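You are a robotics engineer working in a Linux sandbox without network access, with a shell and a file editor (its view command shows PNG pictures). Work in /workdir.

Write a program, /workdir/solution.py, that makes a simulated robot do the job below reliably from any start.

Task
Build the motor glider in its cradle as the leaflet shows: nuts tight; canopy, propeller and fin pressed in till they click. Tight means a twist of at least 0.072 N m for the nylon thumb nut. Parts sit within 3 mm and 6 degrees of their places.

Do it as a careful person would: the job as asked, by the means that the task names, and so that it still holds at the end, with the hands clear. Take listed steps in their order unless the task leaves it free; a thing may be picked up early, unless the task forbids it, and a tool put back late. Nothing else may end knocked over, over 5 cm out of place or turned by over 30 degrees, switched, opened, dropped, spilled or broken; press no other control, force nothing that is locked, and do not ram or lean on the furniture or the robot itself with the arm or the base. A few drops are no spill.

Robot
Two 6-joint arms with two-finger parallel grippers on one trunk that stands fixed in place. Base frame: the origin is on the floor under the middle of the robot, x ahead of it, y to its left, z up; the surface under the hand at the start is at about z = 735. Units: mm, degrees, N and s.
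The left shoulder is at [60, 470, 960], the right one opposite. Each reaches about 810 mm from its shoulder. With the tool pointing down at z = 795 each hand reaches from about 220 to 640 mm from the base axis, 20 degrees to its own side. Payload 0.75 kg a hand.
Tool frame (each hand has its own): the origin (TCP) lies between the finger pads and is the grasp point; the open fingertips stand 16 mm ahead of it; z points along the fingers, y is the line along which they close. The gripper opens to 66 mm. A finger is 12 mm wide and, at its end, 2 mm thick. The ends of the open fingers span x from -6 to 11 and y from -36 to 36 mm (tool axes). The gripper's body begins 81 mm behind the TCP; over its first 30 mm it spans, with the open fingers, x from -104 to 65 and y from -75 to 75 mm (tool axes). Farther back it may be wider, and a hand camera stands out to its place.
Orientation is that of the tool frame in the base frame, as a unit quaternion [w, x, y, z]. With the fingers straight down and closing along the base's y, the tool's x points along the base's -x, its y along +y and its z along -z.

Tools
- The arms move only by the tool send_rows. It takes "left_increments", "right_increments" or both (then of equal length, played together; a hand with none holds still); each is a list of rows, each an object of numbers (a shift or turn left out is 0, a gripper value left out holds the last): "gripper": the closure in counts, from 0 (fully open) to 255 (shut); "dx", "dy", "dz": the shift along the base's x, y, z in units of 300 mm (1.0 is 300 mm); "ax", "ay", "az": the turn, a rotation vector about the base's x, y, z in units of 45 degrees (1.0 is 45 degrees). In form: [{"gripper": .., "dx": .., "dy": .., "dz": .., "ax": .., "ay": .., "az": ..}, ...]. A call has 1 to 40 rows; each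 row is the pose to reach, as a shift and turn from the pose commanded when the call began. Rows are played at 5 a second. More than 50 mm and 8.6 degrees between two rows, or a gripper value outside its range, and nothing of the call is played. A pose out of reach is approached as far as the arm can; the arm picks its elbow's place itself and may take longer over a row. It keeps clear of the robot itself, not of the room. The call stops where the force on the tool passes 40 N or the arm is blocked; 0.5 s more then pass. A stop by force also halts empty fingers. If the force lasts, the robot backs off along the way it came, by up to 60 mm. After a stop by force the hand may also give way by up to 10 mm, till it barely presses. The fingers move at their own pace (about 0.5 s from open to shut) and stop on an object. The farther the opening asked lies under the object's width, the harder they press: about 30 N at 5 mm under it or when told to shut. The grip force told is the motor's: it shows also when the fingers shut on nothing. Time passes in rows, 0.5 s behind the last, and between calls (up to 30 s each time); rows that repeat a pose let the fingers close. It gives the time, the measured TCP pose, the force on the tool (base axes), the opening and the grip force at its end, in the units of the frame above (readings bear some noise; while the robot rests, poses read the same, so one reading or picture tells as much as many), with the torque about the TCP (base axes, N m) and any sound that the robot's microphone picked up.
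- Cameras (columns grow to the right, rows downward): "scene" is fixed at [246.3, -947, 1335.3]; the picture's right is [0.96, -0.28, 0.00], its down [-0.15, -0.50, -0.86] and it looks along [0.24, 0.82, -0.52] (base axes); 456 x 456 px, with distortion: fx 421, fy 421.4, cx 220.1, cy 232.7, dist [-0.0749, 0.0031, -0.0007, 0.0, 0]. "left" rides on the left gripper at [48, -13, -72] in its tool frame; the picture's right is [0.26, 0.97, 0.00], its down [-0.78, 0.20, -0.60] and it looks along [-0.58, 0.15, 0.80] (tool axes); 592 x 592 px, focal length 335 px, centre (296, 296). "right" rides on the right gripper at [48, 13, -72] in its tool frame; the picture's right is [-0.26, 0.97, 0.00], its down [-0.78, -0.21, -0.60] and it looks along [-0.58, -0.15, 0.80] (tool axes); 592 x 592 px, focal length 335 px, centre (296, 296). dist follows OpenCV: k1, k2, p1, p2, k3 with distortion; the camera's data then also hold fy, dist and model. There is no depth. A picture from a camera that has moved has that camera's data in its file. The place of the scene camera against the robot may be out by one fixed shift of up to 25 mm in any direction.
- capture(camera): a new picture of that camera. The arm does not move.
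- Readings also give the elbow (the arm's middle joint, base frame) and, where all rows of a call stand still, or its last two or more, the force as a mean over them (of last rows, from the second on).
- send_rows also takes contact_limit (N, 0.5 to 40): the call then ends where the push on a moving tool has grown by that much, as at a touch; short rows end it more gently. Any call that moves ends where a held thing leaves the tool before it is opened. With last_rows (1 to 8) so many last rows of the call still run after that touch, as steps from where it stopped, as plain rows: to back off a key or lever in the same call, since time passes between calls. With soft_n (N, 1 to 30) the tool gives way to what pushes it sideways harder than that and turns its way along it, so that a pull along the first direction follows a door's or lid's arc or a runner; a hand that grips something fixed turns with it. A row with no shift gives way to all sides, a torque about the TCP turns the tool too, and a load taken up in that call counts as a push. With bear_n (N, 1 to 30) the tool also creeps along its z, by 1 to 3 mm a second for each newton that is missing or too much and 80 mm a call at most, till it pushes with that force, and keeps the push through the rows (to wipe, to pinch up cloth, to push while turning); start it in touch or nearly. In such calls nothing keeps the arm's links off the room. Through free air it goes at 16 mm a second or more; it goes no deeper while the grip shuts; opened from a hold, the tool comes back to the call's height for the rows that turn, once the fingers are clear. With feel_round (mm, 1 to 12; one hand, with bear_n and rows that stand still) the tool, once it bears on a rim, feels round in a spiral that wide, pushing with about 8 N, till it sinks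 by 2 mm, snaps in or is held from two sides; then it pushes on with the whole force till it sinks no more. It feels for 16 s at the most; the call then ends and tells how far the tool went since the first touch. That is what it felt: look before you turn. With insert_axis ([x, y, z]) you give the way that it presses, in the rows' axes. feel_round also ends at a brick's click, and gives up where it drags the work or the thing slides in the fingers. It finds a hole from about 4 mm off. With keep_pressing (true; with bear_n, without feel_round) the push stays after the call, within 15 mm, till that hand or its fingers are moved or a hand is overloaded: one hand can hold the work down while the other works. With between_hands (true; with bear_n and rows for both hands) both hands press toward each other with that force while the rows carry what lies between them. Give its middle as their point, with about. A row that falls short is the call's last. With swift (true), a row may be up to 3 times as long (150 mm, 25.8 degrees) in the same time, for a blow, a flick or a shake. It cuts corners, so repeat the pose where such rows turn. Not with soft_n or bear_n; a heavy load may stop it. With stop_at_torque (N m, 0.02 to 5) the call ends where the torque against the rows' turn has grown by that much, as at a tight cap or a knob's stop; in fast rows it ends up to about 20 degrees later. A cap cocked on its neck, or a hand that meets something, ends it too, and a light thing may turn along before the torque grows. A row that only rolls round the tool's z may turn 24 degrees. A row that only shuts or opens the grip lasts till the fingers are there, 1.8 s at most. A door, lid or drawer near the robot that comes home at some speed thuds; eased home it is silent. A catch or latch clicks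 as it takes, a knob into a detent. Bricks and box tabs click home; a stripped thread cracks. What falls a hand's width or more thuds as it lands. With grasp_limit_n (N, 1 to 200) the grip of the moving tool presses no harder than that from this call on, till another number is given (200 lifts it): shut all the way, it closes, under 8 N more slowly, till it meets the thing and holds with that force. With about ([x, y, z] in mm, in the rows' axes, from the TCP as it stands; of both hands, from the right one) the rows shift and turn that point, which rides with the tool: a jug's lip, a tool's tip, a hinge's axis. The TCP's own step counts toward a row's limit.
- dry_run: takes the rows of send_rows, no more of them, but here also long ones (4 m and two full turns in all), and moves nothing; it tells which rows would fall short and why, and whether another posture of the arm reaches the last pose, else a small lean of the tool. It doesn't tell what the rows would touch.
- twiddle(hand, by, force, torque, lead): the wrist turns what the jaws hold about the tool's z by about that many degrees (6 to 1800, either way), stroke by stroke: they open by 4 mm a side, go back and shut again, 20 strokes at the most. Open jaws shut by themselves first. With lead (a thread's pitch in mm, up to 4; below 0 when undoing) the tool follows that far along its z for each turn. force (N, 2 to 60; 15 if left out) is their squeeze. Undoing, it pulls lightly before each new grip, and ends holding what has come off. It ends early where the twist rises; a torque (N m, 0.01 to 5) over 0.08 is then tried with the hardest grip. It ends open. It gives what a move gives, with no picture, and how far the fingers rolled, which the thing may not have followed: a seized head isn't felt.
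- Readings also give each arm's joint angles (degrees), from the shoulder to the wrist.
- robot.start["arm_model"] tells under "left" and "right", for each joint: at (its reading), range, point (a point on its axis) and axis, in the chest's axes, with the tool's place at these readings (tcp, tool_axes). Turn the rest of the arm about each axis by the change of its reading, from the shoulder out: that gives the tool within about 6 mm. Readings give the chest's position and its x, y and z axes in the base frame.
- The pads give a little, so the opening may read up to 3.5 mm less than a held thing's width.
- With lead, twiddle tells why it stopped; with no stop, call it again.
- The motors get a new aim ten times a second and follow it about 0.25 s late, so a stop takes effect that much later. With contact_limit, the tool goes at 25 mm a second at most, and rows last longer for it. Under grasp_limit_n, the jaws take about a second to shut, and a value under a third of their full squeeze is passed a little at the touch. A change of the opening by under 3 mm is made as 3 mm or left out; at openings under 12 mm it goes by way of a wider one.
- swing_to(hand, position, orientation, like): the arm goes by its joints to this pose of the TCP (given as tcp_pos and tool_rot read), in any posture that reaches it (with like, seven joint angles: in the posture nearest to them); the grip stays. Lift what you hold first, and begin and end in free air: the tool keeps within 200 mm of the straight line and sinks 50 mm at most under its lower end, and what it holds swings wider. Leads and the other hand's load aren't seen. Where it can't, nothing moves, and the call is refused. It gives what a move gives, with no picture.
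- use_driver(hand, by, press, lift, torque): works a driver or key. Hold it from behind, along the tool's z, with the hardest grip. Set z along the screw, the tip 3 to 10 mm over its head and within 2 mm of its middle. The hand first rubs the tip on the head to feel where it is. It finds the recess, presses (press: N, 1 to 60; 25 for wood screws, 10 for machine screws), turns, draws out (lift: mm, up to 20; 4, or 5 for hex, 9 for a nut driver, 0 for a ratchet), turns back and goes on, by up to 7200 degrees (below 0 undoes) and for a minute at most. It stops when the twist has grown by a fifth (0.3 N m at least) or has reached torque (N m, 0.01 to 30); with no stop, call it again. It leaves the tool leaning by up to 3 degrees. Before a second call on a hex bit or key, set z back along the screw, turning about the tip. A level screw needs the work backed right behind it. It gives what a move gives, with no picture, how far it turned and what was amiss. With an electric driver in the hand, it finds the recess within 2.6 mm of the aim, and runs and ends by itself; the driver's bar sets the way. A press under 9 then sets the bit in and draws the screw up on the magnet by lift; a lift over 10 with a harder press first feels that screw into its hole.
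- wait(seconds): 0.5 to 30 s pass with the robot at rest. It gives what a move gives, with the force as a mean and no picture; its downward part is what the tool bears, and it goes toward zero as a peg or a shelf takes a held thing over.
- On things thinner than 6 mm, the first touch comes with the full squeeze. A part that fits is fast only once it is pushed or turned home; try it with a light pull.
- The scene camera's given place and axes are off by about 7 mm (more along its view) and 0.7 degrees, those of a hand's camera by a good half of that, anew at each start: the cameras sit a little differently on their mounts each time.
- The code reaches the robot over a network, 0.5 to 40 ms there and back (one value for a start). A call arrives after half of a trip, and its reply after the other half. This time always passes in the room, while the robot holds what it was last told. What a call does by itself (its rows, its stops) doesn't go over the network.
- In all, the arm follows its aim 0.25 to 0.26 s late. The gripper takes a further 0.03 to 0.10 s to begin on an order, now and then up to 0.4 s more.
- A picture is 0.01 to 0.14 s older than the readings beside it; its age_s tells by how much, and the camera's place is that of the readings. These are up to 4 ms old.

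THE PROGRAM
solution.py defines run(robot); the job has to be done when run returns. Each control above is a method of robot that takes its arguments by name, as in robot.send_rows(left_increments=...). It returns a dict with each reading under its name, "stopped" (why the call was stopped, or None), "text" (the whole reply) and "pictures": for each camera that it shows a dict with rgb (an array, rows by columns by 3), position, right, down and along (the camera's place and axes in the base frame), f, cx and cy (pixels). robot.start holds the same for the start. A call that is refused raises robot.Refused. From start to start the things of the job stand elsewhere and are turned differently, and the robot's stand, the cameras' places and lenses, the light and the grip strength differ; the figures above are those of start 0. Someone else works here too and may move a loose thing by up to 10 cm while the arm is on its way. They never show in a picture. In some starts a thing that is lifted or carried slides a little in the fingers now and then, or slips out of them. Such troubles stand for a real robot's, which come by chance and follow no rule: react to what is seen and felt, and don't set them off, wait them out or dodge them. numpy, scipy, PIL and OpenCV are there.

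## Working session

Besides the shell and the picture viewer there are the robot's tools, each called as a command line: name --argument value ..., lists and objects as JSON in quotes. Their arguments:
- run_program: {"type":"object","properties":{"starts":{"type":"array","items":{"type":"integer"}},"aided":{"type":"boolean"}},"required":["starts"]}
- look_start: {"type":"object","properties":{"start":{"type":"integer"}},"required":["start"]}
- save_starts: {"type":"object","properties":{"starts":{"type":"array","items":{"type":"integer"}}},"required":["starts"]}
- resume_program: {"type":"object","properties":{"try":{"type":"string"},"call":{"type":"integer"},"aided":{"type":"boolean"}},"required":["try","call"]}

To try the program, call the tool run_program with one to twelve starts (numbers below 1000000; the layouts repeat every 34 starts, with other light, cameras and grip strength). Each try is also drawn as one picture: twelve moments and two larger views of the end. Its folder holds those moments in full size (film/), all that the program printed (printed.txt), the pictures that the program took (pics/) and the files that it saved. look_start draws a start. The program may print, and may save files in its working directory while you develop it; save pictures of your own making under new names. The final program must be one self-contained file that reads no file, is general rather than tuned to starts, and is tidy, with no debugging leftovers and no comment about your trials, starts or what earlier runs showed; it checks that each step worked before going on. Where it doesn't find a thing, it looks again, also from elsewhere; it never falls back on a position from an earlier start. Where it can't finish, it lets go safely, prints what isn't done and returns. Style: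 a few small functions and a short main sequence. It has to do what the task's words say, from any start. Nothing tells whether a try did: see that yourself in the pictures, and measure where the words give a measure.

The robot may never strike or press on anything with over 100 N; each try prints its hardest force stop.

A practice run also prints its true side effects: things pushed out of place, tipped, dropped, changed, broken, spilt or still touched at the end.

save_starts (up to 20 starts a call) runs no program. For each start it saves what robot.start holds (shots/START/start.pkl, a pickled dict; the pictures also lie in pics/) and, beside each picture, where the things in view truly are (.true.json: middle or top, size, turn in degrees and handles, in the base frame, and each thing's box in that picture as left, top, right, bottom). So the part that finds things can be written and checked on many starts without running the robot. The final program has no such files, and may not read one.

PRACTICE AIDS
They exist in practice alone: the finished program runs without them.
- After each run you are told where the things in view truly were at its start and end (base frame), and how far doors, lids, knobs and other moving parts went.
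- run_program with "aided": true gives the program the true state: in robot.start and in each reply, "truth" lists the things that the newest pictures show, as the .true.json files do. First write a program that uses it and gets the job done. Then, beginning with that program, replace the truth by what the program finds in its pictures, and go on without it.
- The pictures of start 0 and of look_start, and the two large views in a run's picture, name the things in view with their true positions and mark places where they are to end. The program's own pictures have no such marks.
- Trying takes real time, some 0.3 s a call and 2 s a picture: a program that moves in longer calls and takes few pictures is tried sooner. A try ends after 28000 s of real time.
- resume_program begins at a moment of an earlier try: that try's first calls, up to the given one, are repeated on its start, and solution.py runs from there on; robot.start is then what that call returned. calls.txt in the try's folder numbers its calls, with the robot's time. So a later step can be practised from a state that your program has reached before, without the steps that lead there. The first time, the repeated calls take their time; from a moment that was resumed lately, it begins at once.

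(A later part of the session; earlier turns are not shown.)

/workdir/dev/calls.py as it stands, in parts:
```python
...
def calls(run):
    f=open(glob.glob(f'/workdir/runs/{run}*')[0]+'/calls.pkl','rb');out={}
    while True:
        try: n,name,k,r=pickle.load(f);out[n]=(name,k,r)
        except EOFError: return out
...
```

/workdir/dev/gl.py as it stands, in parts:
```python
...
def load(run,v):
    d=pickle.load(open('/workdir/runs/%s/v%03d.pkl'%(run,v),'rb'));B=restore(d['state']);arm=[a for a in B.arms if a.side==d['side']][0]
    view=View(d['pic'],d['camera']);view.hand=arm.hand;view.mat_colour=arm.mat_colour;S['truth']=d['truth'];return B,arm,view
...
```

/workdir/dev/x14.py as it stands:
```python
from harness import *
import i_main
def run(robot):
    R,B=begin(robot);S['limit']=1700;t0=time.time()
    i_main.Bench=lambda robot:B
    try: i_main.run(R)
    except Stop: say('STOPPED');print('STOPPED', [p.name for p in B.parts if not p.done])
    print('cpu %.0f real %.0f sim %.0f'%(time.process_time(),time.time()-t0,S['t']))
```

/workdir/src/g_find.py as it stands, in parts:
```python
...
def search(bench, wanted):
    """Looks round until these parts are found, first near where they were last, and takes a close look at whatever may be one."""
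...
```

```bash
cd /workdir; grep -E "^28[0-1] .* lift" runs/052_start247/log.txt; cat > dev/t4.py <<'EOF'
import glob,re,numpy as np
for d in sorted(sum([glob.glob('/workdir/runs/%s*'%r) for r in ('046','048','051','052')],[])):
    G=[];N=[];S=[];since=0
    for l in open(d+'/log.txt'):
        w=l.split()
        if w[3]=='stroke' or w[3]=='squares' : since=0
        if w[3]=='glider':
            p=[tuple(map(int,x)) for x in re.findall(r'\((\d+), (\d+)\)',l)];a,e=max(p)
            if e>60 and a<.3*e: G.append('%s:%d/%d'%(w[2],a,e))
        if w[3]=='look' and w[5]=='new':
            since+=1;x=np.array(re.search(r'\[(.*?)\]',l)[1].split(),float)
            if since>1 and np.hypot(*x[:2])>5.5 and int(w[2][1:])>7: N.append('%s:%.0f'%(w[2],np.hypot(*x[:2])))
        if w[3]=='lift' and not l.split('[')[1].startswith('0. 0. 0.'): S.append(w[2]+l[l.index('['):l.index(']')+1])
    if G or N or S: print(d[-3:],'G',len(G),*G[:3],'| N',len(N),*N[:5],'| S',*S[:4])
EOF
python dev/t4.py | cut -c1-170
```

```text
280 550s v80 lift [0. 0. 0.] 31
173 G 3 v133:2/70 v134:8/91 v135:2/114 | N 189 v133:18 v134:16 v136:23 v138:19 v139:23 | S
176 G 0 | N 1 v101:6 | S
178 G 1 v73:3/74 | N 4 v72:7 v85:8 v95:8 v153:6 | S
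179 G 1 v111:24/185 | N 0 | S
180 G 1 v70:1/62 | N 0 | S
182 G 9 v63:9/195 v68:11/61 v69:22/130 | N 29 v61:9 v63:16 v64:16 v66:8 v67:9 | S
190 G 0 | N 1 v124:9 | S
191 G 8 v110:13/346 v111:7/282 v112:11/272 | N 1 v83:9 | S v126[18. 0. 0.]
192 G 2 v133:1/99 v134:8/199 | N 0 | S
196 G 0 | N 1 v82:8 | S
198 G 18 v127:53/182 v132:29/334 v133:57/316 | N 0 | S v54[6. 0. 0.]
204 G 0 | N 1 v91:6 | S
205 G 0 | N 0 | S v153[ 0. -6. 0.]
207 G 52 v82:4/127 v88:13/124 v94:6/124 | N 0 | S v51[0. 6. 0.]
208 G 1 v190:1/242 | N 0 | S
209 G 3 v126:45/327 v127:6/298 v128:17/281 | N 0 | S
212 G 21 v159:12/185 v160:5/127 v161:1/83 | N 0 | S v56[-12. 0. 0.]
213 G 12 v99:41/339 v100:53/330 v101:37/282 | N 1 v154:12 | S
215 G 52 v159:0/70 v162:30/145 v163:12/96 | N 0 | S
243 G 3 v117:86/411 v118:84/324 v121:56/202 | N 0 | S v116[ 12. -12. 0.]
247 G 9 v81:9/346 v82:3/339 v83:12/336 | N 91 v80:26 v81:14 v82:9 v83:7 v85:23 | S
260 G 0 | N 10 v10:9 v11:7 v16:11 v17:13 v18:19 | S
266 G 0 | N 0 | S v58[0. 6. 0.]
```

```bash
cd /workdir/dev; cat > cl.py <<'EOF'
"""cl.py run side from to: readings of calls"""
import sys,pickle,numpy as np
np.set_printoptions(precision=1,suppress=True)
f=open('/workdir/runs/%s/calls.pkl'%sys.argv[1],'rb');s=sys.argv[2];a,b=map(int,sys.argv[3:5])
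while True:
    try: n,name,k,r=pickle.load(f)
    except EOFError: break
    if a<=n<=b: print(n,name[:4],len(k.get(s+'_increments',[])),np.array(r[s+'_tcp_pos']),'F',np.array(r[s+'_wrist_force']),'gap',r[s+'_finger_gap'],r[s+'_grip_force'],r.get('stopped') or '')
EOF
python cl.py 052_start247 right 277 284; cd ..; W=130 dev/seg 052_start243 0 2000 'measure|load|arrived|spotted|squares|hunt|label|CHECKPOINT|look' | sed -n '/PLAN wing/,$p' | head -50
```

```text
277 send 20 [ 530.  -405.2  795.3] F [0.6 0.4 0.4] gap 27.0 0.0 
278 send 1 [ 532.8 -408.2  794.5] F [ 4.3 -0.1  0.8] gap 2.9 33.1 
279 send 2 [ 532.8 -408.2  794.5] F [4.  0.8 0.8] gap 2.9 32.7 
281 send 6 [ 518.7 -411.9  796.6] F [  3.1  -0.7 -13.2] gap 2.6 32.7 
282 send 0 [ 519.4 -411.9  800.7] F [ 1.2 -0.3 -8.7] gap 2.6 33.4 
283 send 10 [ 457.4 -201.1  909.2] F [ 1.2  1.1 -0.3] gap 2.0 32.7 
352 v95 PLAN wing right 8 True 10.00 9.91 [15.05 27.68 79.65]
360 v97 gripped 30.70 4.40 32 [-0.57 -2.08 -0.36] [-1.6 -2.1 1.6]
361 v98 lift [0. 0. 0.] 35
364 v99 glider [(199, 223)] [ 0.23 -0.54 0.15 -0.02 -0.11 0.09]
364 v99 offset 54.10 [4.36 4.17 0. ] [-1.89 -0.52 -0.16]
368 v100 glider [(174, 221)] [-0.11 -0.7 0.12 0.01 -0.03 0.23]
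368 v100 offset 24.63 [ 0.8 -0.34 0. ] [-0.42 -0.19 -0.13]
369 v100 peck 1.94 [0.98 0.36 0. ] [0.4 0.7 0.8]
370 v101 glider [(178, 223)] [ 0.66 -0.38 0.85 0.18 0.45 0.22]
370 v101 offset 15.06 [ 0.39 -0.1 0. ] [ 0.97 -0.37 -0.08]
372 v102 glider [(177, 232)] [-0.54 -0.36 1.09 0.19 -0.59 0.16]
372 v102 offset 4.18 [-0.41 -0.92 0. ] [0.24 0.94 0.24]
373 v102 push 2 -2.04 [ 0.7 -0.97 0. ] [0.2 1.1 2.1]
378 v103 glider [(242, 298)] [ 0.01 -0.49 0.12 -0. -0.07 0.22]
378 v103 seated wing (101, 131) (106, 138) [-0.04 -0.66 0.16 -0.12 0.17 -0. ]
378 v103 PLAN nut right 48 True 15.00 15.05 [14.92 49.51 89.11]
389 v105 gripped 14.70 32.90 15.50 [ 0.55 -0.46 -2.48] [0.6 1.3 5.3]
390 v106 lift [0. 0. 0.] 24
393 v107 glider [(183, 231)] [-0.21 -1.28 -0. 0.03 -0.27 0.2 ]
393 v107 offset 44.43 [-26.89 -1.09 0. ] [-1.92 3.45 -0.4 ]
396 v108 glider [(131, 193)] [-0.22 -1.29 -0.03 0.01 -0.23 0.18]
396 v108 offset 12.82 [ 1.21 -0.66 0. ] [ 0.52 -0.59 0.06]
397 v108 peck 2.23 [-0.66 0.42 0. ] [0.5 1.3 1.4]
398 v109 glider [(104, 156)] [-0.32 -1.2 -0.21 -0.06 -0.08 0.15]
398 v109 offset 4.72 [-0.61 0.5 0. ] [ 0.24 -0.46 0.07]
401 v110 glider [(133, 207)] [-0.21 -1.18 -0.17 -0.03 -0.19 0.19]
401 v110 seated nut (9, 64) (60, 64) [-0.08 0.41 4.57 0.12 -1. -0.83]
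404 v111 glider [(143, 196)] [-0.14 -1.32 0.04 0.01 0.18 0.06]
404 v111 seated nut (43, 48) (57, 58) [ 0.09 0.91 4.08 -1.62 -0.92 0.49]
412 v111 straddle left 0.24 [4.1 0.8 1.86] [14.6 -1.3 0.03]
413 v111 strokes 15.40 9.20 [15.39 50.45 89.44] [ 0.3 -1.6 5.2]
414 v111 strokes 14.70 3.50 [16.02 48.42 89.56] [ 3. -1.6 4.1]
415 v111 strokes 14.70 4.30 [15.96 50.14 90.26] [ 2.5 -3. 5.2]
416 v111 strokes 14.70 4.70 [16.04 49.89 90.52] [ 2.1 -2.3 5.9]
417 v111 strokes 15.40 7.60 [15.53 50.06 91.25] [-1.1 1.4 2.5]
418 v111 strokes 14.70 5.80 [15.85 49.48 90.99] [ 2.2 -0.7 3.8]
419 v111 strokes 14.40 6.60 [15.94 50.39 88.69] [ 2.8 -3.3 4.3]
420 v111 strokes 14.70 6.60 [16.37 49.29 92.35] [0.2 0.4 4.1]
422 v111 twist {'stop_at_torque': 0.09} False 19.71 0.02 14.10 18.50
423 v111 strokes 15.40 8.00 [15.42 48.99 92.16] [0.5 0.3 1.8]
425 v111 !! stopped in row 2 (left hand): the torque grew by the amount asked {}
425 v111 twist {'stop_at_torque': 0.09} True -18.19 -0.02 14.40 18.00
430 v112 glider [(124, 190)] [-0.2 -0.86 -0.42 0.03 1. 0.45]
430 v112 seated nut (59, 60) (59, 60) [ 0.02 0.29 -0.13 -0.14 -0.31 -0.02]
435 v112 straddle left 0.24 [-0.13 0.28 0.34] [13.45 -0.82 -0.43]
437 v112 !! stopped in row 7 (left hand): the torque grew by the amount asked {}
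437 v112 twist {'stop_at_torque': 0.14} True 5.38 -0.06 14.40 18.00
439 v112 !! stopped in row 7 (left hand): the torque grew by the amount asked {}
439 v112 twist {'stop_at_torque': 0.14} True 5.74 -0.04 14.40 17.50
441 v112 twist {} False 18.57 0.16 15.00 19.10
```

```bash
cd /workdir; ls; wc src/*; cat solution.py; ls runs | tail -8
```

```text
dev
final.py
pics
runs
shots
solution.py
src
src_bak1
src_bak10
src_bak11
src_bak2
src_bak3
src_bak4
src_bak5
src_bak6
src_bak7
src_bak8
src_bak9
start0
   224   1222   9631 src/a_geom.py
   109    973   6959 src/b_model.py
   282   2210  17677 src/c_view.py
   294   1934  15990 src/d_arm.py
   147   1215   8565 src/e_kit.py
   213   1424  11464 src/f_plan.py
   487   3874  29716 src/g_find.py
   468   2790  21023 src/h_job.py
   200    935   7938 src/i_main.py
  2424  16577 128963 total
import sys;sys.path[:0]=['/workdir/src','/workdir/dev'];sys.dont_write_bytecode=True
from x14 import run
051_start211
051_start212
051_start213
051_start215
052_start243
052_start247
052_start260
052_start266
```

```bash
cd /workdir; cat src/a_geom.py src/b_model.py
```

```text
"""Builds the motor glider in its cradle.

All places are in the board's frame: the origin is the middle of the board's top, x points away from the robot, y toward
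the glider's nose and z up. Units are mm, degrees and N. The hand cameras find their own place from the board's grid,
which calibrates each arm as it works; parts are measured by fitting their outlines to the pictures.
"""
import collections
import contextlib
import functools
import itertools
import re

import cv2
import numpy as np
from numpy.linalg import inv, norm
from scipy.spatial import ConvexHull
from scipy.spatial.transform import Rotation

X, Y, Z = np.eye(3)
HOOKS = []  #DEV
def note(*a): [h(*a) for h in HOOKS]  #DEV


class Trouble(Exception):
    """A step did not work out."""


# ---------------------------------------------------------------- geometry

def rot(vector):
    """Rotation matrix of a rotation vector in degrees."""
    return cv2.Rodrigues(np.radians(np.asarray(vector, float)))[0]


def rotvec(matrix):
    return np.degrees(cv2.Rodrigues(np.ascontiguousarray(matrix[:3, :3]))[0].ravel())


def pose(place=(0, 0, 0), turn=(0, 0, 0)):
    """4 x 4 pose from a place and a rotation vector or matrix."""
    result = np.eye(4)
    result[:3, :3] = turn if np.ndim(turn) == 2 else rot(turn)
    result[:3, 3] = place
    return result


def apply(frame, points):
    return np.asarray(points, float) @ frame[:3, :3].T + frame[:3, 3]


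def apply_all(frames, points):
    return points @ frames[:, :3, :3].transpose(0, 2, 1) + frames[:, None, :3, 3]


def moved(frame, step, about=None):
    """The frame shifted by step[:3] and turned by step[3:] (if given) about a point, both in the outer axes."""
    about = frame[:3, 3] if about is None else np.asarray(about, float)
    turn = rot(step[3:]) if len(step) > 3 else np.eye(3)
    return pose(about + step[:3] + turn @ (frame[:3, 3] - about), turn @ frame[:3, :3])


def poses(places, turns):
    """Many poses at once, from places and rotation vectors."""
    result = np.tile(np.eye(4), (len(turns), 1, 1))
    result[:, :3, :3], result[:, :3, 3] = Rotation.from_rotvec(turns, degrees=True).as_matrix(), places
    return result


def between(start, end, about=None):
    """The step with which moved() takes start to end."""
    about = start[:3, 3] if about is None else np.asarray(about, float)
    change = end @ inv(start)
    return np.r_[apply(change, about) - about, rotvec(change)]


def unit(vectors):
    return vectors / np.maximum(norm(vectors, axis=-1, keepdims=True), 1e-12)


def heading(frame): return np.degrees(np.arctan2(frame[1, 0], frame[0, 0]))  #DEV
def angle(a, b):
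    return np.degrees(np.arccos(np.clip(unit(a) @ unit(b), -1, 1)))


class Solid:
    """A convex body. Its tint tells how its colour stands out from what is round it (None: its outline isn't used)."""

    def __init__(self, points, tint=None):
        hull = ConvexHull(np.asarray(points, float))
        normals = hull.equations[:, :3]
        pairs = [(i, j) for i, row in enumerate(hull.neighbors) for j in row if j > i and normals[i] @ normals[j] < 0.999999]
        self.tint = tint
        self.points = hull.points[hull.vertices]
        self.faces = hull.points[hull.simplices]
        walls = np.c_[np.r_[np.eye(3), -np.eye(3)], np.r_[-hull.max_bound, hull.min_bound]]
        self.planes = np.unique(np.r_[hull.equations, walls].round(5), axis=0)
        self.ends = np.array([hull.points[np.intersect1d(*hull.simplices[list(pair)])] for pair in pairs])
        self.sides = normals[np.array(pairs)]
        self.middle = (self.points.min(0) + self.points.max(0)) / 2
        self.radius = norm(self.points - self.middle, axis=1).max()

    def hit(self, eye, rays):
        """How far along each unit ray from the eye the body begins (inf where the ray misses it)."""
        result = np.full(len(rays), np.inf)
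        near = norm(np.cross(rays, self.middle - eye), axis=1) < self.radius
        slope = rays[near] @ self.planes[:, :3].T + 1e-12
        reach = -(self.planes[:, :3] @ eye + self.planes[:, 3]) / slope
        enter, leave = np.where(slope < 0, reach, 0).max(1), np.where(slope > 0, reach, np.inf).min(1)
        result[near] = np.where(enter < leave, enter, np.inf)
        return result

    def distance(self, points):
        """A lower bound of each point's distance from the body, negative inside."""
        return (points @ self.planes[:, :3].T + self.planes[:, 3]).max(1)

    def outline(self, eye):
        """The edges that bound the body as seen from the eye, each running with the body on its left."""
        facing = np.einsum('ijk,ik->ij', self.sides, eye - self.ends[:, 0]) > 0
        ends = self.ends[facing[:, 0] != facing[:, 1]]
        left = np.cross(ends[:, 1] - ends[:, 0], self.points.mean(0) - ends[:, 0])
        return np.where((np.sum(left * (eye - ends[:, 0]), 1) > 0)[:, None, None], ends, ends[:, ::-1])


class Mark:
    """A flat patch on a surface; its corners run anticlockwise as seen from outside.

    Where it is the top of a wall (1) or the mouth of a pocket (-1), only edges that hide their wall are used.
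    """

    def __init__(self, corners, tint, sides=None, wall=0):
        corners = np.asarray(corners, float)
        self.corners, self.tint, self.sides, self.wall = corners, tint, sides, wall
        self.normal = unit(np.cross(corners, np.roll(corners, -1, 0)).sum(0))
        self.ends = np.stack([corners, np.roll(corners, -1, 0)], 1)[slice(None) if sides is None else list(sides)]

    def at(self, frame):
        return Mark(apply(frame, self.corners), self.tint, self.sides, self.wall)

    def outline(self, eye):
        sights, walls = unit(eye - self.ends.mean(1)), unit(np.cross(self.ends[:, 1] - self.ends[:, 0], self.normal))
        return self.ends[(sights @ self.normal > 0.15) & (self.wall * np.sum(sights * walls, 1) < 0.04)]


class Shape:
    """Solids and marks in one frame."""

    def __init__(self, solids, marks=()):
        self.solids, self.marks = list(solids), list(marks)
        self.points = np.vstack([solid.points for solid in self.solids])
        self.low, self.high = self.points.min(0), self.points.max(0)
        self.middle = (self.low + self.high) / 2

    def at(self, frame):
        return Shape([Solid(apply(frame, solid.points), solid.tint) for solid in self.solids], [mark.at(frame) for mark in self.marks])

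    def cloud(self, spacing):
        """Points all over the solids' surfaces."""
        patches = [self.points]
        for face in np.vstack([solid.faces for solid in self.solids]):
            count = int(norm(face - np.roll(face, 1, 0), axis=1).max() / spacing) + 1
            a, b = np.triu_indices(count + 1)
            patches.append(np.c_[a, b - a, count - b] @ face / count)
        points = np.vstack(patches)
        return np.r_[self.points, points[np.unique((points / spacing).round(), axis=0, return_index=True)[1]]]

    def scatter(self, density):
        """Points strewn evenly over the solids' surfaces, so many to the square millimetre, each followed by its normal."""
        faces, random = np.vstack([solid.faces for solid in self.solids]), np.random.default_rng(0)
        normals = np.cross(faces[:, 1] - faces[:, 0], faces[:, 2] - faces[:, 0])
        areas = norm(normals, axis=1) / 2
        picks = random.choice(len(faces), int(areas.sum() * density), p=areas / areas.sum())
        return np.c_[np.einsum('ij,ijk->ik', random.dirichlet((1, 1, 1), len(picks)), faces[picks]), unit(normals[picks])]

    def distance(self, points, slack):
        """The least room between the shape and points with a slack round each; more than 25 mm is told as 25."""
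        near = np.all((points > self.low - 30) & (points < self.high + 30), 1)
        points, slack = points[near], slack[near]
        return min((solid.distance(points) - slack).min(initial=25.0) for solid in self.solids) if near.any() else 25.0


def spread(*deviations):
    return np.diag(np.square(np.array(deviations, float)))


def turned(covariance, frame):
    """A covariance of steps along the frame's own axes, for steps along the outer ones."""
    axes = np.kron(np.eye(2), frame[:3, :3])
    return axes @ covariance @ axes.T


def corners(xs, ys, zs):
    return np.array(list(itertools.product(xs, ys, zs)), float)


def bevelled(length, width, height, bevel):
    """Corners of a box that stands on the origin, with its edges cut back."""
    half = np.array([length, width, height]) / 2
    return np.vstack([corners(*[(-s, s) for s in half - bevel * (1 - axis)]) for axis in np.eye(3)]) + half * Z


def ring(radius, x, y, z, count=20):
    turns = np.arange(count) * 2 * np.pi / count
    return np.c_[x + radius * np.cos(turns), y + radius * np.sin(turns), np.full(count, z)]


def rectangle(x, y, z, size_x, size_y):
    return np.array([(-1, -1, 0), (1, -1, 0), (1, 1, 0), (-1, 1, 0)]) * (size_x / 2, size_y / 2, 0) + (x, y, z)


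def mirrored(points, axis):
    points = np.asarray(points, float)
    return np.vstack([points, points * (1 - 2 * axis)])


def lathe(profile, count):
    """Points of a body turned about y, from (y, radius) pairs."""
    return np.vstack([ring(radius, 0, 0, y, count) for y, radius in profile])[:, [0, 2, 1]]


def oval(y, half_width, low, high, roundness, turns):
    """A cross-section between a box (roundness 0) and an ellipse (1), at the given angles."""
    sides = np.c_[np.cos(np.radians(turns)), np.sin(np.radians(turns))].round(9)
    across, up = (np.sign(sides) * np.abs(sides) ** roundness).T
    return np.c_[half_width * across, np.full(len(up), y), (high + low + (high - low) * up) / 2]
from a_geom import *  #DEV


# ---------------------------------------------------------------- the kit and the hand
# Each part is drawn as it sits in the finished glider: y toward the nose, z up.

DARK, WHITE, PALE = (-0.33, -0.33, -0.33), (0.8, 0.3, -0.1), (1.0, 0.0, -0.6)
RED, YELLOW, BLUE, ORANGE = (1.0, -0.7, -0.5), (0.6, 0.4, -1.0), (0.9, -3.0, 1.9), (1.0, -0.2, -0.8)
BOARD_HALF, BOARD_THICKNESS = np.array([195.0, 450.0]), 12.0
GRID = (np.array([-172.27, -123.05, -73.89, -24.84, 24.79, 73.93, 123.11, 172.23]),
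        np.array([-422.16, -372.39, -322.61, -272.72, -223.09, -174.15, -124.38, -74.62, -24.89,
                  24.98, 74.73, 124.45, 174.16, 223.79, 272.82, 322.55, 372.27, 422.07]))
DECK, STUDS = 64.0, (50.0, 6.0)
PINCH = np.array([4.2, 0.0, 14.6])


def cylinder(radius, y, low, high, tint=None, count=10):
    return Solid(np.r_[ring(radius, 0, y, low, count), ring(radius, 0, y, high, count)], tint)


def fuselage_shape():
    stations = [(170, 22, 38), (-20, 22.1, 38), (-142.4, 11.1, 44), (-207, 9.1, 46)]
    sections = [np.r_[corners((-w, w), [y], (DECK, keel + 8)), corners((8 - w, w - 8), [y], [keel])] for y, w, keel in stations]
    turns = np.arange(0, 360, 22.5)
    nose = np.r_[oval(170, 21.1, 37, 71.3, 0.35, turns), oval(185, 20.2, 37.2, 72.7, 0.8, turns), oval(200, 13.5, 42.5, 69.5, 1, turns)]
    saddle = np.r_[corners((-22, 22), (76.6, -22), [DECK]), corners((-20, 20), (76.6, -5), [80])]
    solids = [Solid(np.r_[a, b]) for a, b in zip(sections, sections[1:])] + [Solid(nose, RED), Solid(saddle)]
    solids += [cylinder(2, y, 80, 100) for y in STUDS] + [cylinder(2, y, DECK, 68) for y in (-153, -199)]
    rear = [(side * w, y, DECK) for side in (-1, 1) for y, w, _ in stations[1:][::-side]]
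    marks = [Mark(rectangle(0, 123.5, DECK, 44.1, 93), WHITE, (1, 3), 1), Mark(rear, WHITE, range(5), 1), Mark(rectangle(0, 160, DECK, 40, 20), WHITE, [2])]
    pockets = [(136, 17, 45), (96, 15, 23), (-39, 11.9, 22.9), (-71, 11.9, 22.9), (-176, 5.6, 26.8)]
    marks += [Mark(rectangle(0, y, DECK, width, length), DARK, wall=-1) for y, width, length in pockets]
    return Shape(solids, marks + [Mark(oval(200, 3.2, 52.8, 59.2, 1, -turns), (-1.0, 0.5, 0.5))])


def blocks(*ranges):
    return Shape([Solid(corners(*block)) for block in ranges])


def canopy_shape():
    arches = [(46, 20.7, 10.4), (33.3, 21.5, 18.9), (5.7, 21.5, 25.3), (-25.4, 21.5, 24.3), (-46, 21.2, 18)]
    return Shape([Solid(np.vstack([oval(y, w, -h, h, 0.75, np.arange(0, 181, 15)) for y, w, h in arches]), DARK)])


def propeller_shape():
    blade = np.array([(x, 6.1 + side * sweep + skin, side * chord) for x, sweep, chord in ((12, -1.9, 3.8), (29, -1.7, 5.6), (53, -0.25, 2.2))
                      for side in (-1, 1) for skin in (-0.5, 0.5)])
    spinner = lathe([(0, 13), (16.3, 13), (24, 10.7), (30.1, 6.1), (33, 1.5)], 16)
    return Shape([Solid(spinner, WHITE), Solid(lathe([(0, 2), (-9, 2), (-12, 0.8)], 8)), Solid(blade, DARK), Solid(blade * (-1, 1, -1), DARK)])


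def tailplane_shape():
    outline = mirrored([(12, 30.1), (79.7, 8.1), (85.9, -2.1), (85.9, -23.9), (77.5, -29)], X[:2])
    marks = [Mark(rectangle(0, 0, 5, 5.6, 26.8), DARK), Mark(rectangle(0, -8, 5, 124.2, 34), (0.0, 0.6, 0.4), (1, 3))]
    return Shape([Solid([(x, y, z) for x, y in outline for z in (0, 5)], PALE)], marks + [Mark(ring(2.25, 0, y, 5, 10), DARK) for y in (-23, 23)])


def fin_shape():
    outline = [(29.7, 16), (-5.4, 77.9), (-12.1, 83.7), (-29.8, 83.7), (-36, 77.6), (-31.9, 16)]
    return Shape([Solid([(x, y, z) for y, z in outline for x in (-2.5, 2.5)], RED), Solid(corners((-2.5, 2.5), (-13, 13), (0, 16)), RED)])


def wing_shape():
    half = np.array([(16, 40.1, 2.2), (16, 33.8, 7.5), (16, 16.6, 9.5), (16, -38.2, 1.2), (16, 32.3, 0),
                     (218.7, 32.8, 15.5), (218.7, 28.5, 19.7), (218.7, 16.7, 21), (218.7, -21, 14.8), (218.7, 27.4, 14.9),
                     (231, 27.2, 16.8), (231, 15.7, 18.4), (231, -11.1, 14.6)])
    marks = [Mark(ring(2.4, 0, y, 9, 10), DARK) for y in (-22, 22)] + [Mark([(-7, 30, 9), (7, 30, 9), (0, 38, 9)], RED)]
    return Shape([Solid(corners((-16, 16), (-38, 40), (0, 9)), PALE), Solid(half, PALE), Solid(half * (-1, 1, 1), PALE)], marks)


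def servo_shape():
    return Shape([Solid(bevelled(11, 22, 20, 1.3), BLUE), cylinder(4.5, -5, 20, 24), Solid(corners((-9, 9), (-7.2, -2.8), (24.3, 25.7)), WHITE)])


def nut_shape():
    body = np.vstack([ring(radius, 0, 0, z, 22)[:, [1, 0, 2]] for radius, z in ((6.7, 0), (7.75, 1), (7.75, 11), (6.7, 12))])
    return Shape([Solid(body, ORANGE)], [Mark(ring(2.2, 0, 0, z, 10)[::way], (-1.0, 0.0, 0.3)) for z, way in ((12, 1), (0, -1))])


GROUND = blocks(((-250, 500), (-800, 800), (-60, -BOARD_THICKNESS)), ((-195, 195), (-450, 450), (-BOARD_THICKNESS, 0)),
                ((-250, 500), (635, 900), (-60, 205)))
BEAM = blocks(((-100, 188), (-700, 700), (750, 837)))
STANDS = blocks(((-19, 49), (135, 155), (0, 56)), ((-19, 49), (-10, 10), (0, 56)), ((-5, 35), (-205, -185), (0, 46)),
                ((-5, 35), (-220, -208), (0, 59)), ((-15, 19), (369, 389), (0, 10)), ((89, 111), (-400, -370), (0, 10)),
                ((-29, -21), (-301, -269), (0, 10)), ((61, 69), (-301, -269), (0, 10)), ((-142, -88), (-18, 18), (0, 12)))
FUSELAGE, WING = fuselage_shape(), wing_shape()
FUSELAGE_HOME, WING_HOME = pose((15, 0, 0)), pose((-114, 0, 12), (0, 0, 90))
FUSELAGE_COATS = dict(white=Shape(FUSELAGE.solids[:3] + FUSELAGE.solids[4:]).cloud(6), red=Shape(FUSELAGE.solids[3:4]).cloud(6),
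                      dark=blocks(*[np.c_[mark.corners.min(0) + (2.5, 4, -1), mark.corners.max(0) - (2.5, 4, 0)]
                                    for mark in FUSELAGE.marks if mark.wall < 0]).cloud(4))
MAT = Mark(rectangle(0, 0, 0, 384, 894), (-1.0, -0.1, 0.9))
FINGER = (np.array([(-0.8, 0, 15), (-0.8, 1.6, 15), (9.2, 0, 14.3), (9.2, 1.6, 14.3),
                    (-19.1, 5, -36.9), (-19.1, 25.2, -36.9), (20, 5, -39.6), (20, 25.2, -39.6)]),
          np.r_[corners((-21, 19), (5, 26), [-33]), corners((-27, 25), (5, 27), (-41, -55)), corners((-22, 19), (6, 27), [-81])])
PALM = Shape(blocks(((-24, 24), (-75, 75), (-115, -81)), ((24, 50), (-24, 24), (-100, -86)), ((-106, -24), (-26, 26), (-150, -100)),
                    ((-32, 32), (-36, 36), (-230, -115))).solids
             + [Solid([(x, y, z) for x, z in ((56, -72), (67, -83), (57, -95), (45, -84)) for y in (-26, 26)])])
FINGER_CLOUD, PALM_CLOUD = np.r_[Shape([Solid(FINGER[0])]).cloud(2.5), Shape([Solid(FINGER[1])]).cloud(6)], PALM.cloud(8)


def fingers(gap):
    return Shape([Solid((piece + gap / 2 * Y) * (1, side, 1), tint) for side in (-1, 1) for piece, tint in zip(FINGER, (DARK, None))])


@functools.lru_cache(64)
def hand_cloud(gap):
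    """Points over the hand in the tool's frame, and the room that each needs beyond the fingertips'."""
    points = np.r_[mirrored(FINGER_CLOUD + gap / 2 * Y, Y), PALM_CLOUD]
    return points, np.clip(-points[:, 2] / 20, 0, 5)
```

```bash
cd /workdir; cat src/c_view.py
```

```text
from b_model import *  #DEV


# ---------------------------------------------------------------- pictures

FAR = 1e4


def quality(fit):
    """The share of a fitted outline that lies on edges of the picture."""
    return fit[2] / (fit[3] + 10)


class Patch:
    """A patch of a picture, to be matched with silhouettes; what is hidden doesn't count against them."""

    def __init__(self, hull, hidden):
        margin = int(np.ptp(hull, axis=0).max() / 2) + 8
        self.corner, (width, height) = hull.min(0).astype(int) - margin, np.ptp(hull, axis=0).astype(int) + 2 * margin
        self.mask = np.zeros((height, width), 'u1')
        self.mask = self.drawn(hull)
        outside = np.pad(hidden, margin, constant_values=True)[self.corner[1] + margin:, self.corner[0] + margin:]
        self.open = ~outside[:height, :width] | self.mask
        self.centre = self.centre_of(self.mask)

    def drawn(self, pixels):
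        hull = cv2.convexHull(np.clip((pixels - self.corner) * 8, -1e5, 1e5).round().astype('i4'))
        return cv2.fillConvexPoly(np.zeros(self.mask.shape, 'u1'), hull, 1, shift=3) > 0

    def centre_of(self, mask):
        moments = cv2.moments(mask.view('u1'))
        return self.corner + np.array([moments['m10'], moments['m01']]) / max(moments['m00'], 1)

    def match(self, pixels):
        """How well the hull of some pixels covers the patch, the share of it that is in sight, and how far it lies off."""
        whole = self.drawn(pixels)
        seen = whole & self.open
        return np.sum(seen & self.mask) / np.sum(seen | self.mask), seen.sum() / max(whole.sum(), 1), self.centre_of(seen) - self.centre


class View:
    """A picture with the pose of its camera and the things that may hide others in it."""

    def __init__(self, picture, camera):
        self.rgb = cv2.GaussianBlur(picture['rgb'].astype('f4'), (0, 0), 0.7)
        self.focal, self.centre = picture['f'], np.array([picture['cx'], picture['cy']]) - 0.5
        self.size = self.rgb.shape[0]
        self.camera, self.hand, self.mat_colour, self.backdrop, self.evidence = camera, None, None, None, {}

    @staticmethod
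    def planned(camera):
        """A blank view, to work out what a hand's camera would see."""
        return View(dict(rgb=np.zeros((592, 1, 3)), f=335, cx=296, cy=296), camera)

    def project(self, points):
        local = apply(inv(self.camera), points)
        return local[..., :2] / np.maximum(local[..., 2:], 1.0) * self.focal + self.centre

    def rays(self, pixels):
        return unit(np.c_[(pixels - self.centre) / self.focal, np.ones(len(pixels))]) @ self.camera[:3, :3].T

    def on_level(self, pixels, height):
        rays = self.rays(np.atleast_2d(pixels))
        return self.camera[:3, 3] + rays * ((height - self.camera[2, 3]) / np.minimum(rays[:, 2:], -1e-3))

    def inside(self, pixels, margin):
        return np.all((pixels > margin) & (pixels < self.size - 1 - margin), -1)

    def colours(self, pixels):
        return cv2.remap(self.rgb, pixels.astype('f4'), None, cv2.INTER_LINEAR, borderMode=cv2.BORDER_REPLICATE)

    def depths(self, pixels, shape, frame):
        """For each solid of the shape, how far away it is behind each pixel."""
        eye, rays = apply(inv(frame), self.camera[:3, 3]), self.rays(pixels) @ frame[:3, :3]
        return np.array([solid.hit(eye, rays) for solid in shape.solids])

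    def across(self, points, tangents):
        """Pixels of edge points, and the unit steps in the picture that lead outward across the edge."""
        pixels = self.project(points)
        along = unit(self.project(points + 0.1 * tangents) - pixels)
        return pixels, np.c_[-along[:, 1], along[:, 0]]

    def samples(self, shape, frame, others, spacing=4.0):
        """Points on the shape's edges that are in plain sight, in its own frame, with their tangents and tints."""
        eye, found = apply(inv(frame), self.camera[:3, 3]), [np.zeros((0, 11))]
        for index, item in enumerate(shape.solids + shape.marks):
            for a, b in item.outline(eye) if item.tint is not None else ():
                count = int(min(norm(np.subtract(*self.project(apply(frame, (a, b))))) / spacing + 0.6, 150))
                shares = (np.arange(count)[:, None] + 0.5) / max(count, 1)
                found.append(np.c_[a + shares * (b - a), np.tile(np.r_[unit(b - a), item.tint, index, norm(b - a)], (count, 1))])
        found = np.vstack(found)
        found = found[self.inside(self.project(apply(frame, found[:, :3])), 4) & (apply(inv(self.camera) @ frame, found[:, :3])[:, 2] > 5)]
        pixels, outward = self.across(apply(frame, found[:, :3]), found[:, 3:6] @ frame[:3, :3].T)
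        away, owner = norm(found[:, :3] - eye, axis=1), found[:, 9].astype(int)
        keep = self.depths(pixels, shape, frame).min(0) > away - 1.5
        beyond = self.depths(pixels + 2 * outward, shape, frame)
        for index, solid in enumerate(shape.solids):
            alike = [i for i, other in enumerate(shape.solids) if other.tint == solid.tint or other.tint is None]
            keep &= (owner != index) | np.isinf(beyond[alike].min(0))
        for (other, place), side in itertools.product(others, (-3, 3)):
            keep &= self.depths(pixels + side * outward, other, place).min(0) > away - 0.5
        return found[keep, :3], found[keep, 3:6], found[keep, 6:9]

    def edges(self, pixels, outward, tints, reach):
        """Along each outward step, where the best edge of the right tint lies (nan where there is none)."""
        steps, along = np.arange(-reach - 3, reach + 3.1, 0.5), outward[:, ::-1] * (1, -1)
        lines = pixels[:, None] + steps[:, None] * outward[:, None]
        colours = sum(self.colours(lines + side * along[:, None]) for side in (-1.2, 0, 1.2)) / 3
        logs = np.log(colours + 12)
        contrast = np.einsum('ijk,ik->ij', logs[:, 2:-10] - logs[:, 10:-2], tints)
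        slope = norm(colours[:, 6:-4] - colours[:, 4:-6], axis=2)
        before, here, after = slope[:, :-2], slope[:, 1:-1], slope[:, 2:]
        offsets = steps[6:-6]
        score = np.where((here >= before) & (here > after) & (here > 4) & (contrast > 0.1), np.minimum(contrast, 0.7), 0)
        score *= np.exp(-(offsets / reach) ** 2)
        rows, best = np.arange(len(pixels)), score.argmax(1)
        before, here, after = before[rows, best], here[rows, best], after[rows, best]
        exact = offsets[best] + 0.25 * (after - before) / np.maximum(2 * here - before - after, 1e-6)
        return np.where(score[rows, best] > 0, exact, np.nan)

    def contrasts(self, shape, frame, shifts):
        """How well the shape's outline stands out with the shape shifted along its own axes by each of these."""
        points, tangents, tints = self.samples(shape, frame, ())
        if len(points) < 6:
            return np.zeros(len(shifts))
        _, outward = self.across(apply(frame, points), tangents @ frame[:3, :3].T)
        pixels = self.project(apply(frame, points + shifts[:, None]))
        inner, outer = [np.log(self.colours(pixels + side * outward) + 12) for side in (-4, 4)]
        return np.clip(np.sum((inner - outer) * tints, 2), 0, 0.5).mean(1)

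    def fit(self, shape, frame, doubt, others=(), reaches=(8, 4, 2), about=None):
        """Moves a shape from a guessed pose until its edges lie on the picture's.

        doubt is the guess's covariance for a step about the given point. Returns the pose, its covariance, the number
        of edge points that agree and the number that should be in sight.
        """
        about, guess = frame[:3, 3] if about is None else about, frame
        prior = weight = inv(doubt)
        agree = np.zeros(0, bool)
        for reach in reaches:
            points, tangents, tints = self.samples(shape, frame, others)
            if len(points) < 6:
                return guess, doubt, 0, len(points)
            pixels, outward = self.across(apply(frame, points), tangents @ frame[:3, :3].T)
            offsets = self.edges(pixels, outward, tints, reach)
            seen = np.isfinite(offsets)
            targets = pixels + outward * np.nan_to_num(offsets)[:, None]
            for scale in np.maximum(reach * np.array([1, 0.5, 0.35, 0.25]), 0.6):
                world, done = apply(frame, points), between(guess, frame, about)
                pixels, local = self.project(world), apply(inv(self.camera), world)
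                miss = np.sum((pixels - targets) * outward, 1)
                pull = np.c_[outward, -np.sum(outward * local[:, :2], 1) / local[:, 2]] * self.focal / local[:, 2:] @ self.camera[:3, :3].T
                slopes = np.c_[pull, np.radians(np.cross(world - about - done[:3], pull))]
                trust = seen / (1 + (miss / scale) ** 2) ** 2 / max(reach / 2, 1) ** 2
                weight = slopes.T @ (slopes * trust[:, None]) + prior
                frame = moved(frame, -np.linalg.solve(weight, slopes.T @ (trust * miss) + prior @ done), about + done[:3])
            agree = seen & (np.abs(miss) < 1.2)
        return frame, inv(weight), int(agree.sum()), len(agree)

    def seek(self, shape, frames, shifts):
        """Of some poses, each shifted by each of some steps, the one at which the shape's outline stands out best."""
        scores = np.array([self.contrasts(shape, frame, shifts @ frame[:3, :3]) for frame in frames])
        best, shift = np.unravel_index(scores.argmax(), scores.shape)
        return moved(frames[best], shifts[shift])

    def slide(self, shape, frame, others, shifts):
        """For each of some shifts along a shape's y, how many points of its crosswise edges lie on edges of the picture."""
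        samples = np.hstack(self.samples(shape, frame, others))
        points, tangents, tints = np.hsplit(samples[np.abs(samples[:, 4]) < 0.7], 3)
        if len(points) == 0:
            return np.zeros(len(shifts))
        offsets = [self.edges(*self.across(apply(frame, points + shift * Y), tangents @ frame[:3, :3].T), tints, 2) for shift in shifts]
        return np.sum(np.abs(offsets) < 1.5, 1)

    def distances(self, things):
        """How far away the nearest of these things is at each pixel, with a margin round them."""
        coarse = np.argwhere(np.ones((self.size // 4,) * 2))[:, ::-1] * 4 + 1.5
        nearest = np.min([self.depths(coarse, *thing).min(0) for thing in things], 0).reshape(self.size // 4, -1)
        return cv2.erode(np.kron(np.minimum(nearest, FAR), np.ones((4, 4))), np.ones((5, 5), 'u1'))

    def cover(self, things):
        return self.distances(things) < FAR

    def tones(self):
        """The logarithms of the colours, less those of the board's mat."""
        return np.log(self.rgb + 8) - self.mat_colour

    def splat(self, points):
        """The pixels that lie within 5 mm of some points."""
        mask, depths = np.zeros(self.rgb.shape[:2], 'u1'), apply(inv(self.camera), points)[:, 2]
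        for pixel, depth in zip(self.project(points[depths > 30]).astype(int).tolist(), depths[depths > 30]):
            cv2.circle(mask, pixel, int(5 * self.focal / depth) + 2, 1, -1)
        return mask > 0

    def lookup(self, image, points):
        """An image's values where the view shows some points, and 0 where the backdrop hides them."""
        columns, rows = np.moveaxis(np.clip(self.project(points) + 0.5, 0, self.size - 1).astype(int), -1, 0)
        return image[rows, columns] * (norm(points - self.camera[:3, 3], axis=-1) < self.backdrop[rows, columns] + 7)

    def patches(self, shade, blocked, bridge):
        """Outlines of compact patches in a map, bridging gaps that wide, each cut out at the level where its border is sharpest."""
        shade, found, kept = cv2.morphologyEx(np.where(blocked, 0, shade), cv2.MORPH_CLOSE, cv2.getStructuringElement(2, (bridge, bridge))), [], []
        slope = np.hypot(*np.gradient(shade)) * (cv2.dilate(blocked.astype('u1'), np.ones((3, 3), 'u1')) == 0)
        for level in np.arange(0.2, 2.2, 0.1):
            for border in cv2.findContours((shade > level).astype('u1'), cv2.RETR_LIST, cv2.CHAIN_APPROX_NONE)[0]:
                hull = cv2.convexHull(border)[:, 0].astype('f4')
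                if -cv2.contourArea(border, True) > max(40, 0.6 * cv2.contourArea(hull)):
                    found.append((slope[border[:, 0, 1], border[:, 0, 0]].mean(), hull))
        for sharpness, hull in sorted(found, key=lambda entry: -entry[0]):
            if sharpness > 0.03 and all(cv2.intersectConvexConvex(hull, other)[0] < 0.6 * max(map(cv2.contourArea, (hull, other))) for other in kept):
                kept.append(hull)
        return kept

    def board_mask(self):
        red, green, blue = np.moveaxis(cv2.GaussianBlur(self.rgb, (0, 0), 1.0) + 2, 2, 0)
        return (blue > 1.25 * red) & (blue < 3.4 * red) & (green > 1.1 * red) & (blue > 1.08 * green) & (blue < 1.85 * green) & (blue > 40)

    def grid_lines(self):
        """Pixels on the middle of the board's thin pale lines, and the lines' directions there."""
        mask = cv2.erode(self.board_mask().astype('u1'), np.ones((9, 9), 'u1')) > 0
        if mask.sum() < 500:
            return np.zeros((0, 2)), np.zeros((0, 2))
        smooth = cv2.GaussianBlur(np.log(self.rgb[..., 0] + self.rgb[..., 1] + 10), (0, 0), 1.2)
        dx, dy = cv2.Sobel(smooth, -1, 1, 0) / 8, cv2.Sobel(smooth, -1, 0, 1) / 8
        xx, xy, yy = [cv2.GaussianBlur(cv2.Sobel(a, -1, i, 1 - i) / 8, (0, 0), 0.6) for a, i in ((dx, 1), (dx, 0), (dy, 0))]
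        strength = np.hypot((xx - yy) / 2, xy)
        crest = np.maximum(strength - (xx + yy) / 2, 0) * mask
        cos2, sin2, total = [cv2.GaussianBlur(a * crest, (0, 0), 3) for a in ((yy - xx) / 2, -xy, strength)]
        nx, ny = np.cos(np.arctan2(sin2, cos2) / 2), np.sin(np.arctan2(sin2, cos2) / 2)
        bend = xx * nx * nx + 2 * xy * nx * ny + yy * ny * ny
        shift = -(dx * nx + dy * ny) / np.minimum(bend, -1e-6)
        on = mask & (bend < -3.5 * np.median(np.abs(bend[mask]))) & (np.abs(shift) < 0.55) & (np.hypot(cos2, sin2) > 0.7 * total)
        _, labels, boxes, _ = cv2.connectedComponentsWithStats(cv2.dilate(on.astype('u1'), np.ones((3, 3), 'u1')))
        on &= (np.hypot(boxes[:, 2], boxes[:, 3]) > 14)[labels]
        return np.argwhere(on)[:, ::-1] + shift[on][:, None] * np.c_[nx[on], ny[on]], np.c_[-ny[on], nx[on]]

    def find_board(self, landmarks, doubt, hand):
        """Corrects a camera pose that is far off by the outlines of the board and the big things on it.

        Returns the pose's covariance, or None where they don't fit.
        """
        sparse = np.argwhere(np.ones((self.size // 10,) * 2))[:, ::-1] * 10
        sparse = sparse[(self.rays(sparse)[:, 2] < -0.4) & (self.rgb[sparse[:, 1], sparse[:, 0]].max(1) > 60)]
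        votes, spots = np.where(self.board_mask()[sparse[:, 1], sparse[:, 0]], 1, -0.5), self.on_level(sparse, 0)
        shifts, eye, tries = np.arange(-250, 251, 5), self.camera[:3, 3], []
        odds = np.add.outer(shifts ** 2 / doubt[0, 0], shifts ** 2 / doubt[1, 1])
        for turn in range(-12, 13, 2):
            turned_spots = (spots - eye) @ rot(turn * Z).T + eye
            on_x, on_y = [1.0 * (np.abs(turned_spots[:, i] + shifts[:, None]) < BOARD_HALF[i]) for i in (0, 1)]
            scores = on_x * votes @ on_y.T - odds - turn ** 2 / doubt[5, 5]
            i, j = np.unravel_index(scores.argmax(), scores.shape)
            tries.append((scores[i, j], np.array([shifts[i], shifts[j], 0, 0, 0, turn])))
        shifted = moved(self.camera, max(tries, key=lambda entry: entry[0])[1])
        tilted = [moved(shifted, (0, 0, 0, *tilt, 0), shifted[:3, 3] * (1, 1, 0)) for tilt in ((0, 0), (3, 3), (3, -3), (-3, 3), (-3, -3))]
        fits = [self.fit(landmarks, self.camera @ inv(camera), doubt, [hand], (32, 20, 12, 6, 3, 2), eye) for camera in [self.camera] + tilted]
        frame, sure, agree, expected = max(fits, key=lambda fit: fit[2])
        self.camera = inv(frame) @ self.camera
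        return 4 * sure + spread(1, 1, 1, 0.2, 0.2, 0.2) if agree > max(100, 0.6 * expected) else None

    def fit_grid(self, doubt):
        """Refines the camera's pose from the grid; returns the weight of that measurement, or None if there is none."""
        pixels, directions = self.grid_lines()
        steep = self.rays(pixels)[:, 2] < -0.3
        pixels, directions, guess = pixels[steep], directions[steep], self.camera
        if len(pixels) < 100:
            return None
        planes = unit(np.cross(self.rays(pixels), self.rays(pixels + directions)))
        axes = (np.abs(planes[:, 1]) < np.abs(planes[:, 0])).astype(int)
        straight = np.abs(planes[np.arange(len(axes)), axes]) < 0.12
        pixels, along = pixels[straight], np.eye(3)[axes[straight]]
        for scale in (8, 5, 3, 2, 1, 1, 0.6, 0.6):
            rays, spots = self.rays(pixels), self.on_level(pixels, 0)
            for i, lines in enumerate(GRID):
                spots[:, i] = np.where(along[:, i], spots[:, i], lines[np.abs(spots[:, i, None] - lines).argmin(1)])
            planes = np.cross(spots - self.camera[:3, 3], along)
            gain = self.focal / norm((planes @ self.camera[:3, :3])[:, :2], axis=1) / (rays @ self.camera[:3, 2])
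            miss = gain * np.sum(planes * rays, 1)
            slopes = gain[:, None] * np.c_[np.cross(rays, along), np.radians(np.cross(rays, planes))]
            weighted = slopes.T / (1 + (miss / scale) ** 2) ** 2 / 4
            self.camera = moved(self.camera, -np.linalg.solve(weighted @ slopes + inv(doubt) / 4, weighted @ miss + inv(doubt) / 4 @ between(guess, self.camera)))
        agree = np.abs(miss) < 1.2
        return weighted @ slopes + inv(doubt) / 4 if agree.sum() > 80 and agree.mean() > 0.6 else None
```

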